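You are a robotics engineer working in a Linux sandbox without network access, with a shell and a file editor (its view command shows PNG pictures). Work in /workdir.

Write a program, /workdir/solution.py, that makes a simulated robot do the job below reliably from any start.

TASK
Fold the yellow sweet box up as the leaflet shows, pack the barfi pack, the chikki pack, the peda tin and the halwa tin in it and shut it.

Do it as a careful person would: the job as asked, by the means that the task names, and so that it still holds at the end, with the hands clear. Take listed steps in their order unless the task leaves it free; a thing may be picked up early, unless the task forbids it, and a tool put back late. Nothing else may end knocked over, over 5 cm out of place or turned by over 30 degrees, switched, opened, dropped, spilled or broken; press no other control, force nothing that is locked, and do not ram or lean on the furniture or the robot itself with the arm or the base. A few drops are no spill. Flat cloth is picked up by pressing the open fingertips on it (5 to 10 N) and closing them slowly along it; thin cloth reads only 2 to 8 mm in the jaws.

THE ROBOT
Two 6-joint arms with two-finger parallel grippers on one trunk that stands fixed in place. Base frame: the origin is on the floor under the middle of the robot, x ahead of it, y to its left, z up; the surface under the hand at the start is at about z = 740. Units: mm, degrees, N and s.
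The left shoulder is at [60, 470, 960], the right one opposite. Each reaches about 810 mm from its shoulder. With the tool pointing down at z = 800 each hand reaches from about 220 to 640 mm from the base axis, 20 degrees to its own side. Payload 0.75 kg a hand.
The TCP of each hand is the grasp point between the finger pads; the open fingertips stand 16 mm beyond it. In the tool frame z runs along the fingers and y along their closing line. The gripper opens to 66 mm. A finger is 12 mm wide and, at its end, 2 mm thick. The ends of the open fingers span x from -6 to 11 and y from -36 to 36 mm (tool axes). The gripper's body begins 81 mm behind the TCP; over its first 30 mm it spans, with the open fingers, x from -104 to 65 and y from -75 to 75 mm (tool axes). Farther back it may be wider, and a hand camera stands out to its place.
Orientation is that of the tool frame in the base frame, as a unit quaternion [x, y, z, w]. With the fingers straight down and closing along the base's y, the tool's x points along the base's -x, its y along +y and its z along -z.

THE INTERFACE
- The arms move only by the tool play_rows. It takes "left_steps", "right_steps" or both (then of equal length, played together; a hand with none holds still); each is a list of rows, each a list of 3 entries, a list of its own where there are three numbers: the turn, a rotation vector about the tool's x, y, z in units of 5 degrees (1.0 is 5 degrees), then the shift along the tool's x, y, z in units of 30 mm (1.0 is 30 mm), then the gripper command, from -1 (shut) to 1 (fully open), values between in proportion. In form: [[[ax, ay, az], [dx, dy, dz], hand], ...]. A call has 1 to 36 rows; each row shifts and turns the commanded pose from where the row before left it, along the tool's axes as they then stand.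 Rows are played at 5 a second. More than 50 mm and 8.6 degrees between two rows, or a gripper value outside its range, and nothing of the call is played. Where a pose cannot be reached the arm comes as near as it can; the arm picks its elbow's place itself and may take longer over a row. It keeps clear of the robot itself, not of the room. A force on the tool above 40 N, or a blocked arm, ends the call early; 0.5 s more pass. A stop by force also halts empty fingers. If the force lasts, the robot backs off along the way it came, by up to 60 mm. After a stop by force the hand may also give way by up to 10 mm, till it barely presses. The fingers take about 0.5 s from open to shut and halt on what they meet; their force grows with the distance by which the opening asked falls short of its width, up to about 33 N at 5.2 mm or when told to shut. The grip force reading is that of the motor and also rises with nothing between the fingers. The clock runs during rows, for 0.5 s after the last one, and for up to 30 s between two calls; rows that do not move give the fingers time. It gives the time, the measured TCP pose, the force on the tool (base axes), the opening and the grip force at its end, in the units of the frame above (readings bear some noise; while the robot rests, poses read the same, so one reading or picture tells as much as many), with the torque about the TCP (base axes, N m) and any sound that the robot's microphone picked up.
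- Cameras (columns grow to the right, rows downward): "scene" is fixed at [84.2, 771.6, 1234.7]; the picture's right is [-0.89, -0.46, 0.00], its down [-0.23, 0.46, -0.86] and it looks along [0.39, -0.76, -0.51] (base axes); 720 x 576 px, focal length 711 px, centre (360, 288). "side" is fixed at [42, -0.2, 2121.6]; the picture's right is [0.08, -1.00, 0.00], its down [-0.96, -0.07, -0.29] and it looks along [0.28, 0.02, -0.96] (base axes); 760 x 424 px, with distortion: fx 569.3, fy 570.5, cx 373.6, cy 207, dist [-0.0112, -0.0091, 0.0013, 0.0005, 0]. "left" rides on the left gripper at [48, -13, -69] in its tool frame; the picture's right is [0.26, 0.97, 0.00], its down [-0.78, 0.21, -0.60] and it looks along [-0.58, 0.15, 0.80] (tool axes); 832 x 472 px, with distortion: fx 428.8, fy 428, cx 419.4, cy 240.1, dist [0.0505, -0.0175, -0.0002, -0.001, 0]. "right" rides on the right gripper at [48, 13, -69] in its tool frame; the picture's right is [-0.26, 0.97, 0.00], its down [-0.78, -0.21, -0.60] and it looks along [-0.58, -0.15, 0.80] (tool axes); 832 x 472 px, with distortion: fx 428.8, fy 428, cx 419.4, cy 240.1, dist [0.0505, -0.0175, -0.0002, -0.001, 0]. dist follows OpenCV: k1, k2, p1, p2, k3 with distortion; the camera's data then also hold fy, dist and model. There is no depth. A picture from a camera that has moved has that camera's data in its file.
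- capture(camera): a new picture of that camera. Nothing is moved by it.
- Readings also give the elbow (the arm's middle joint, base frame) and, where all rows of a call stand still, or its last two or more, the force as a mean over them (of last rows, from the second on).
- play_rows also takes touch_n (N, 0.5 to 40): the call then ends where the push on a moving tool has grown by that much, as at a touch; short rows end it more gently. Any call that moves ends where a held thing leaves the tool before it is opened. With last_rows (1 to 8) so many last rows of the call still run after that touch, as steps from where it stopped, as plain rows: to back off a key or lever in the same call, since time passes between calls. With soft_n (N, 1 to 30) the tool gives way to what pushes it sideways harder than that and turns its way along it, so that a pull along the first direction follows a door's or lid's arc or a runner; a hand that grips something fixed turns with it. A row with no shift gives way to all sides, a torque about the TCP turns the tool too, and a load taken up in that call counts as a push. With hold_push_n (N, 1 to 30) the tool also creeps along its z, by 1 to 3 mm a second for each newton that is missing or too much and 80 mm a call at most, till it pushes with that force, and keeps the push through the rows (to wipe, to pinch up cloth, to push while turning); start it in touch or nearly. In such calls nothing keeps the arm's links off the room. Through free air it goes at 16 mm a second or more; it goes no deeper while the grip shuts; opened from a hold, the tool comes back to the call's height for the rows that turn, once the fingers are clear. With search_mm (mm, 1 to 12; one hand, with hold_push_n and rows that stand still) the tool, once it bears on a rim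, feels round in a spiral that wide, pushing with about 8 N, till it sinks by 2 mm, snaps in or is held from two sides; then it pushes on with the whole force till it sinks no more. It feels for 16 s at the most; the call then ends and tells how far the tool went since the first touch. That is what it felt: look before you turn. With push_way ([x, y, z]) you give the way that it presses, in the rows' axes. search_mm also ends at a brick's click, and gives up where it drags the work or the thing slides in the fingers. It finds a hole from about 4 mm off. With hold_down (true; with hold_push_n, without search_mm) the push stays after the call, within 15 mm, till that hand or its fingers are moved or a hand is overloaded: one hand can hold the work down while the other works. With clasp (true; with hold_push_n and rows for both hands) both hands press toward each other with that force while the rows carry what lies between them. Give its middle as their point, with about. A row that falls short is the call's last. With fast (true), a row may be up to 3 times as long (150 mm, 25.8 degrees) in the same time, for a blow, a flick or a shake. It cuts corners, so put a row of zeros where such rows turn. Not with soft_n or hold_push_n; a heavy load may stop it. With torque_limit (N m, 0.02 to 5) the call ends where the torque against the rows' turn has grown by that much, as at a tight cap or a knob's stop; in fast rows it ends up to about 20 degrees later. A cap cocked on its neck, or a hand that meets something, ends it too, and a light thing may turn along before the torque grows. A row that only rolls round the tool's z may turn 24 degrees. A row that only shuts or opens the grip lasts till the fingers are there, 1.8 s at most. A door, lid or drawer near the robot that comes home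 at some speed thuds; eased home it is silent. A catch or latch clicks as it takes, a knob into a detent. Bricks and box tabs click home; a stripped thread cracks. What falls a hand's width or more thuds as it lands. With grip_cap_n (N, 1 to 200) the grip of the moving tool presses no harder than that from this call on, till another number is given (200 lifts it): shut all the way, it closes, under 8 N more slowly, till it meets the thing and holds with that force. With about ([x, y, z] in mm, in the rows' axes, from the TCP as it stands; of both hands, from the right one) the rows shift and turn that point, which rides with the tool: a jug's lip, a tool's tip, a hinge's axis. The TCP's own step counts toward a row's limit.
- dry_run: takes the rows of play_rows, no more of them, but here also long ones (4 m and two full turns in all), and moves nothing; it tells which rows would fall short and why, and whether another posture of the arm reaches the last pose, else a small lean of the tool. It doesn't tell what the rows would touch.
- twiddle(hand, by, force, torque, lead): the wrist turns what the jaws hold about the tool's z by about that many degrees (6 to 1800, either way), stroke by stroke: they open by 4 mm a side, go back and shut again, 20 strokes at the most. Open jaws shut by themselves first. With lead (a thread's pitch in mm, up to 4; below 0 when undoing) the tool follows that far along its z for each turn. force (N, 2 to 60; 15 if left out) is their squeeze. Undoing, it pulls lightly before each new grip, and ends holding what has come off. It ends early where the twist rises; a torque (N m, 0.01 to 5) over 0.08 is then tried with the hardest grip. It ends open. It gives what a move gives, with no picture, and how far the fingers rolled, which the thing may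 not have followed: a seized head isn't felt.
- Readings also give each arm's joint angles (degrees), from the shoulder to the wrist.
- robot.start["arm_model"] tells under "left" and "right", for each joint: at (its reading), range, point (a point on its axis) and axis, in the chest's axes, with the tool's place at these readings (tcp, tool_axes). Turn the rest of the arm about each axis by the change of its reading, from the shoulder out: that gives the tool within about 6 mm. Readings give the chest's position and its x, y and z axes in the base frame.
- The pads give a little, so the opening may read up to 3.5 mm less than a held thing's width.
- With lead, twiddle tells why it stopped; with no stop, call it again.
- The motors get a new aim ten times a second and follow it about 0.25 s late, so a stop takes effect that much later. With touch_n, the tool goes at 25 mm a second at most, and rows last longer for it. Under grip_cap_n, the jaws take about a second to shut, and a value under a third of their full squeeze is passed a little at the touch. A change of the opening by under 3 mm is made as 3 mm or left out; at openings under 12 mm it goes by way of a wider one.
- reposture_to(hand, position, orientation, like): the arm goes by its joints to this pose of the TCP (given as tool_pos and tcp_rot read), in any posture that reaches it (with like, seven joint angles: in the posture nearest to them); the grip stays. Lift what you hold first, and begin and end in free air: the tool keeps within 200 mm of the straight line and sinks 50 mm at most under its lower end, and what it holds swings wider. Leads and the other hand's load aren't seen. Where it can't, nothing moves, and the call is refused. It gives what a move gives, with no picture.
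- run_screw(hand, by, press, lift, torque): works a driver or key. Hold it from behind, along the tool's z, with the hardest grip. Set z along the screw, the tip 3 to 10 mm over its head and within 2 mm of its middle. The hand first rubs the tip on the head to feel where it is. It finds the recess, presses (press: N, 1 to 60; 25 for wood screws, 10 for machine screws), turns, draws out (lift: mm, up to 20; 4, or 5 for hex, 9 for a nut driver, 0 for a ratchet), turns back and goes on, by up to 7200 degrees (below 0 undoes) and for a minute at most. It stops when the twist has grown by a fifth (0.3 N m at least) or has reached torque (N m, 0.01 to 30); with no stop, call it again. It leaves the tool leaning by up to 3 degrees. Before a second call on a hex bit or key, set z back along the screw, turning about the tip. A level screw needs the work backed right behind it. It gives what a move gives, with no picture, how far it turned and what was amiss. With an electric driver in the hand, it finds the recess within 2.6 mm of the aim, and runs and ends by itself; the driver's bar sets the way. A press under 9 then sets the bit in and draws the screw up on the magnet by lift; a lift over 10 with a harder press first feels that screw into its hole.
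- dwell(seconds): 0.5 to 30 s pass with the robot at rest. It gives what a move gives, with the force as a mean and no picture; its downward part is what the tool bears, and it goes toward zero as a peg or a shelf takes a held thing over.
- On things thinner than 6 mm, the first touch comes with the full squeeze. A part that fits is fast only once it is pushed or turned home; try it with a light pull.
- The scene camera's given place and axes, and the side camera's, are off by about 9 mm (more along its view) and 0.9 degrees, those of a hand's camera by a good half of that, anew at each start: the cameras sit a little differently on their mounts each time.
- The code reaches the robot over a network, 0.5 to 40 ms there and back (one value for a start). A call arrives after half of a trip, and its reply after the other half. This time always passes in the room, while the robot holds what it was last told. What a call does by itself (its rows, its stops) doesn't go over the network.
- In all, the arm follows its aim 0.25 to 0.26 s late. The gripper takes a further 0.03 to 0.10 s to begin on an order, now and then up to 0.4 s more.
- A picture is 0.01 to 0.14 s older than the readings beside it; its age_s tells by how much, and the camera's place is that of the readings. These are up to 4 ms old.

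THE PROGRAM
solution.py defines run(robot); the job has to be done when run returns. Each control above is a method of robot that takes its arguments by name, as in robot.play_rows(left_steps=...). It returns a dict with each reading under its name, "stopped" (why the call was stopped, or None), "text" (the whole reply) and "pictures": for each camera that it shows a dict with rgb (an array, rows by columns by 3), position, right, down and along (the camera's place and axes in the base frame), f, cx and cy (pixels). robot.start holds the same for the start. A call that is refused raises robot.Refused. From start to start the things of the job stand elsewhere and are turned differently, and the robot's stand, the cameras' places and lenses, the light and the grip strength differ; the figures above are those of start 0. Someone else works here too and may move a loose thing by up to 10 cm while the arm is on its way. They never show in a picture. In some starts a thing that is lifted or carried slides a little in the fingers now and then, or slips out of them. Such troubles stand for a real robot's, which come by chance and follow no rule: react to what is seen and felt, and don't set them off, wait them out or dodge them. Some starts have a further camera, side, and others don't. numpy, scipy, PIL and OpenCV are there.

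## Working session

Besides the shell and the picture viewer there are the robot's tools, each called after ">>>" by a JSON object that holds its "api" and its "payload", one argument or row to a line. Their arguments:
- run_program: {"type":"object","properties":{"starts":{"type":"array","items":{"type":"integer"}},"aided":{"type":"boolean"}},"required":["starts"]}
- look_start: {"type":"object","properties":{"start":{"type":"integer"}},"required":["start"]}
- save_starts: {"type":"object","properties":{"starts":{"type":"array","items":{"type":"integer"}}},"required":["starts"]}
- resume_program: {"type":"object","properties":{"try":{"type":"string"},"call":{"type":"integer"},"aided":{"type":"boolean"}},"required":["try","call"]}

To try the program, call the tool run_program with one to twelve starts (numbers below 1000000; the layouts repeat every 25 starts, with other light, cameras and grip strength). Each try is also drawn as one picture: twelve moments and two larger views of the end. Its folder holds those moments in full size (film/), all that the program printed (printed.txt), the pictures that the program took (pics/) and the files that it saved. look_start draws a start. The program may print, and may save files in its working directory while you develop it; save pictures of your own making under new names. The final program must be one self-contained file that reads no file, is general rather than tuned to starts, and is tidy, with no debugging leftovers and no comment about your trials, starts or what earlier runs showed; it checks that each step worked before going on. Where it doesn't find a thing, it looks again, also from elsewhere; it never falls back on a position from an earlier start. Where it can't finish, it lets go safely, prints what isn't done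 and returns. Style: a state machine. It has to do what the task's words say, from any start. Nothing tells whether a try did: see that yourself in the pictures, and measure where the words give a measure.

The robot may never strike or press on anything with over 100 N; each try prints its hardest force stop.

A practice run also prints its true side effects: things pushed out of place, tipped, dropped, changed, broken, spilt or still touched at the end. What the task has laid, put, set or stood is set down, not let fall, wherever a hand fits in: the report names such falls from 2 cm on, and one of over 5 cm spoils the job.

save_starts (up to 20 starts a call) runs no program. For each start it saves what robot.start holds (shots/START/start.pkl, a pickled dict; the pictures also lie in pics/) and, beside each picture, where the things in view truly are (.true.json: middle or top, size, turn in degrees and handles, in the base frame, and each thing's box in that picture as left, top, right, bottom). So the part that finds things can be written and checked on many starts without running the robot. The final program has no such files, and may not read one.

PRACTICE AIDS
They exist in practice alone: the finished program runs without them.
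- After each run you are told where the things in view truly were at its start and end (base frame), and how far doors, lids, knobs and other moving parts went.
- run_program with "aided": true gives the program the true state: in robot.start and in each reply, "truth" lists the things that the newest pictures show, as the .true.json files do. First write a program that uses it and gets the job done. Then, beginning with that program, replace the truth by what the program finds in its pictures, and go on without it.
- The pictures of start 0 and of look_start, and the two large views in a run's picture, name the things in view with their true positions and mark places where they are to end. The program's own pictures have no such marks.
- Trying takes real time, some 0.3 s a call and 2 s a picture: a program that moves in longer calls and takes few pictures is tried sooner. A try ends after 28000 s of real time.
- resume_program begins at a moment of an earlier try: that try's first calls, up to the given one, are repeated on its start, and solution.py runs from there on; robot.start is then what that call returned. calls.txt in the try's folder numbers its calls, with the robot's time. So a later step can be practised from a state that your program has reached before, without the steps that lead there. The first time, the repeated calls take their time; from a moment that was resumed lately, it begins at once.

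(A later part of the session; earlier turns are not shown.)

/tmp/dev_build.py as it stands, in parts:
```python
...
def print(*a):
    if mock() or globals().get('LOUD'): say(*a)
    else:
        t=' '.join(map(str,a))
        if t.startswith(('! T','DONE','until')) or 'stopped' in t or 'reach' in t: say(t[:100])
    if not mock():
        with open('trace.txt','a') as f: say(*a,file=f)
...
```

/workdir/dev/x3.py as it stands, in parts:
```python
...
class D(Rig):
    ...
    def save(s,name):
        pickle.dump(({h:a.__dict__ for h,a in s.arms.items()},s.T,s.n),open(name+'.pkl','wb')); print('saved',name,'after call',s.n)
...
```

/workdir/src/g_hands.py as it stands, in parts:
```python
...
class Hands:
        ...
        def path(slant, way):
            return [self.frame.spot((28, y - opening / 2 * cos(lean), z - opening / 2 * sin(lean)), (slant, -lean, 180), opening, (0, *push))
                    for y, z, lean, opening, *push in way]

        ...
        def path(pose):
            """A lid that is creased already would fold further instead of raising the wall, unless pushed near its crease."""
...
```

View /workdir/runs/174_start822/film.png

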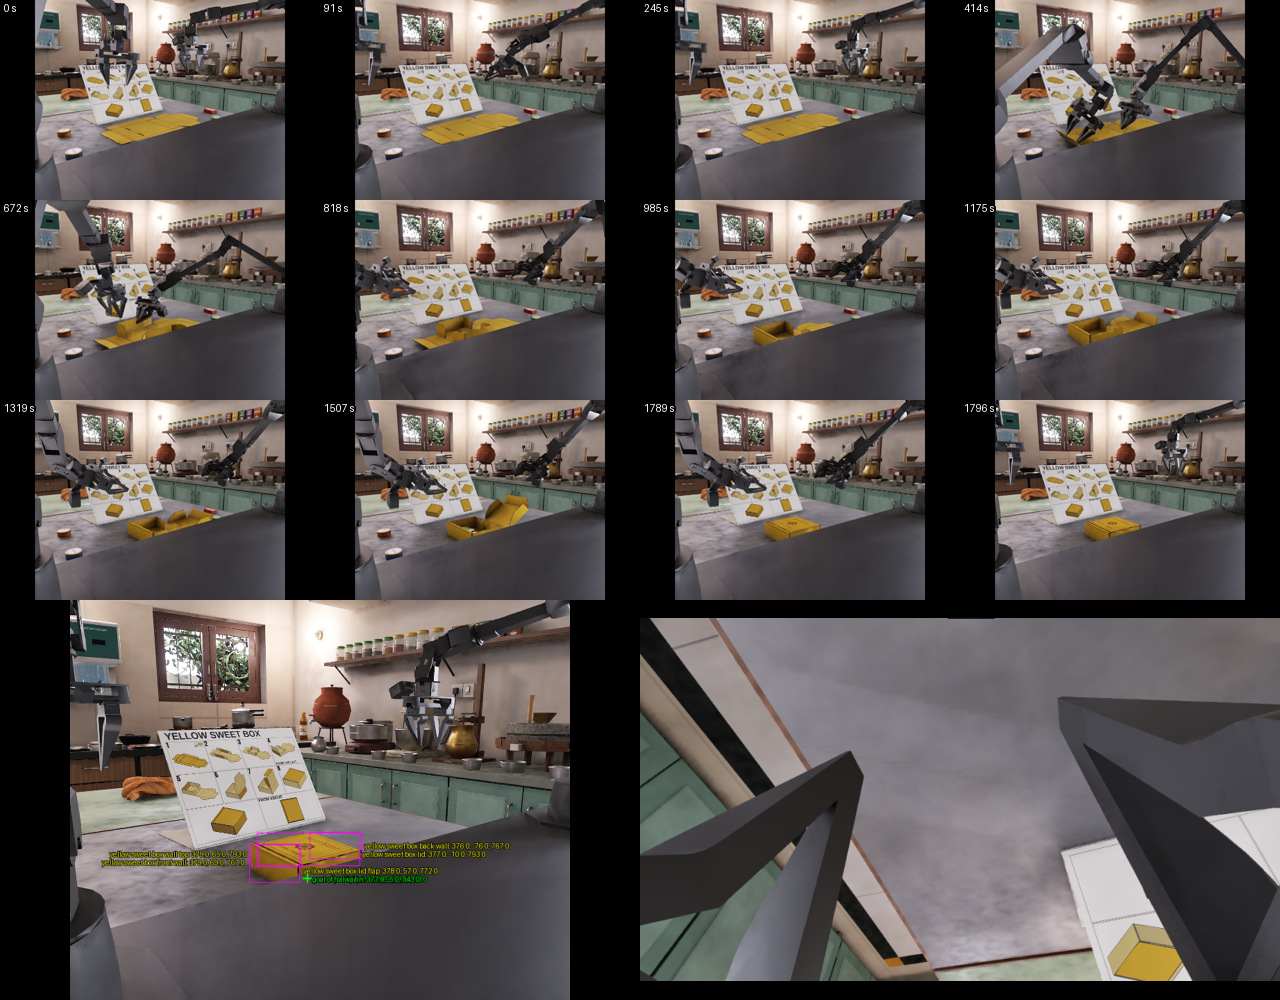

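```bash
cd /workdir; python3 - <<'E'
import glob,os
from PIL import Image, ImageDraw
r='runs/174_start801'
fs=sorted(glob.glob(r+'/pics/*_right.png'),key=lambda f:int(os.path.basename(f).split('_')[0]))
fs=[f for f in fs if 450<int(os.path.basename(f).split('_')[0])<580]
W,H=208,118
o=Image.new('RGB',(W*7,H*((len(fs)+6)//7)))
for k,f in enumerate(fs):
    im=Image.open(f).convert('RGB').resize((W,H)); ImageDraw.Draw(im).text((3,3),os.path.basename(f)[:3],fill='white'); o.paste(im,(W*(k%7),H*(k//7)))
o.save('v/chk2.png'); print(len(fs))
E
```

```text
12
```

View /workdir/v/chk2.png

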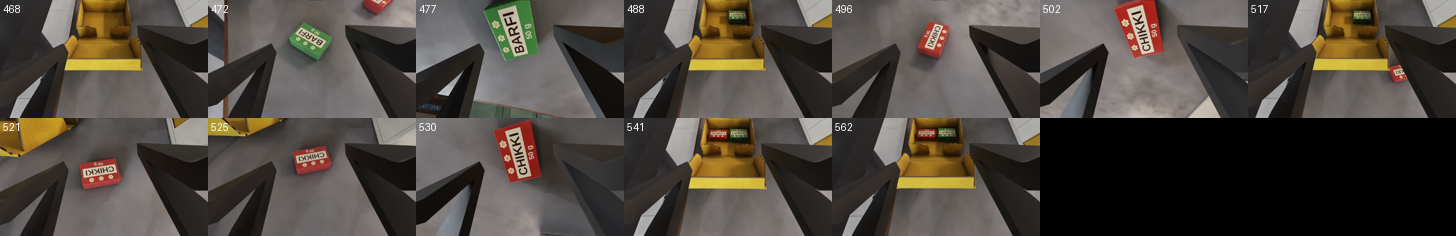

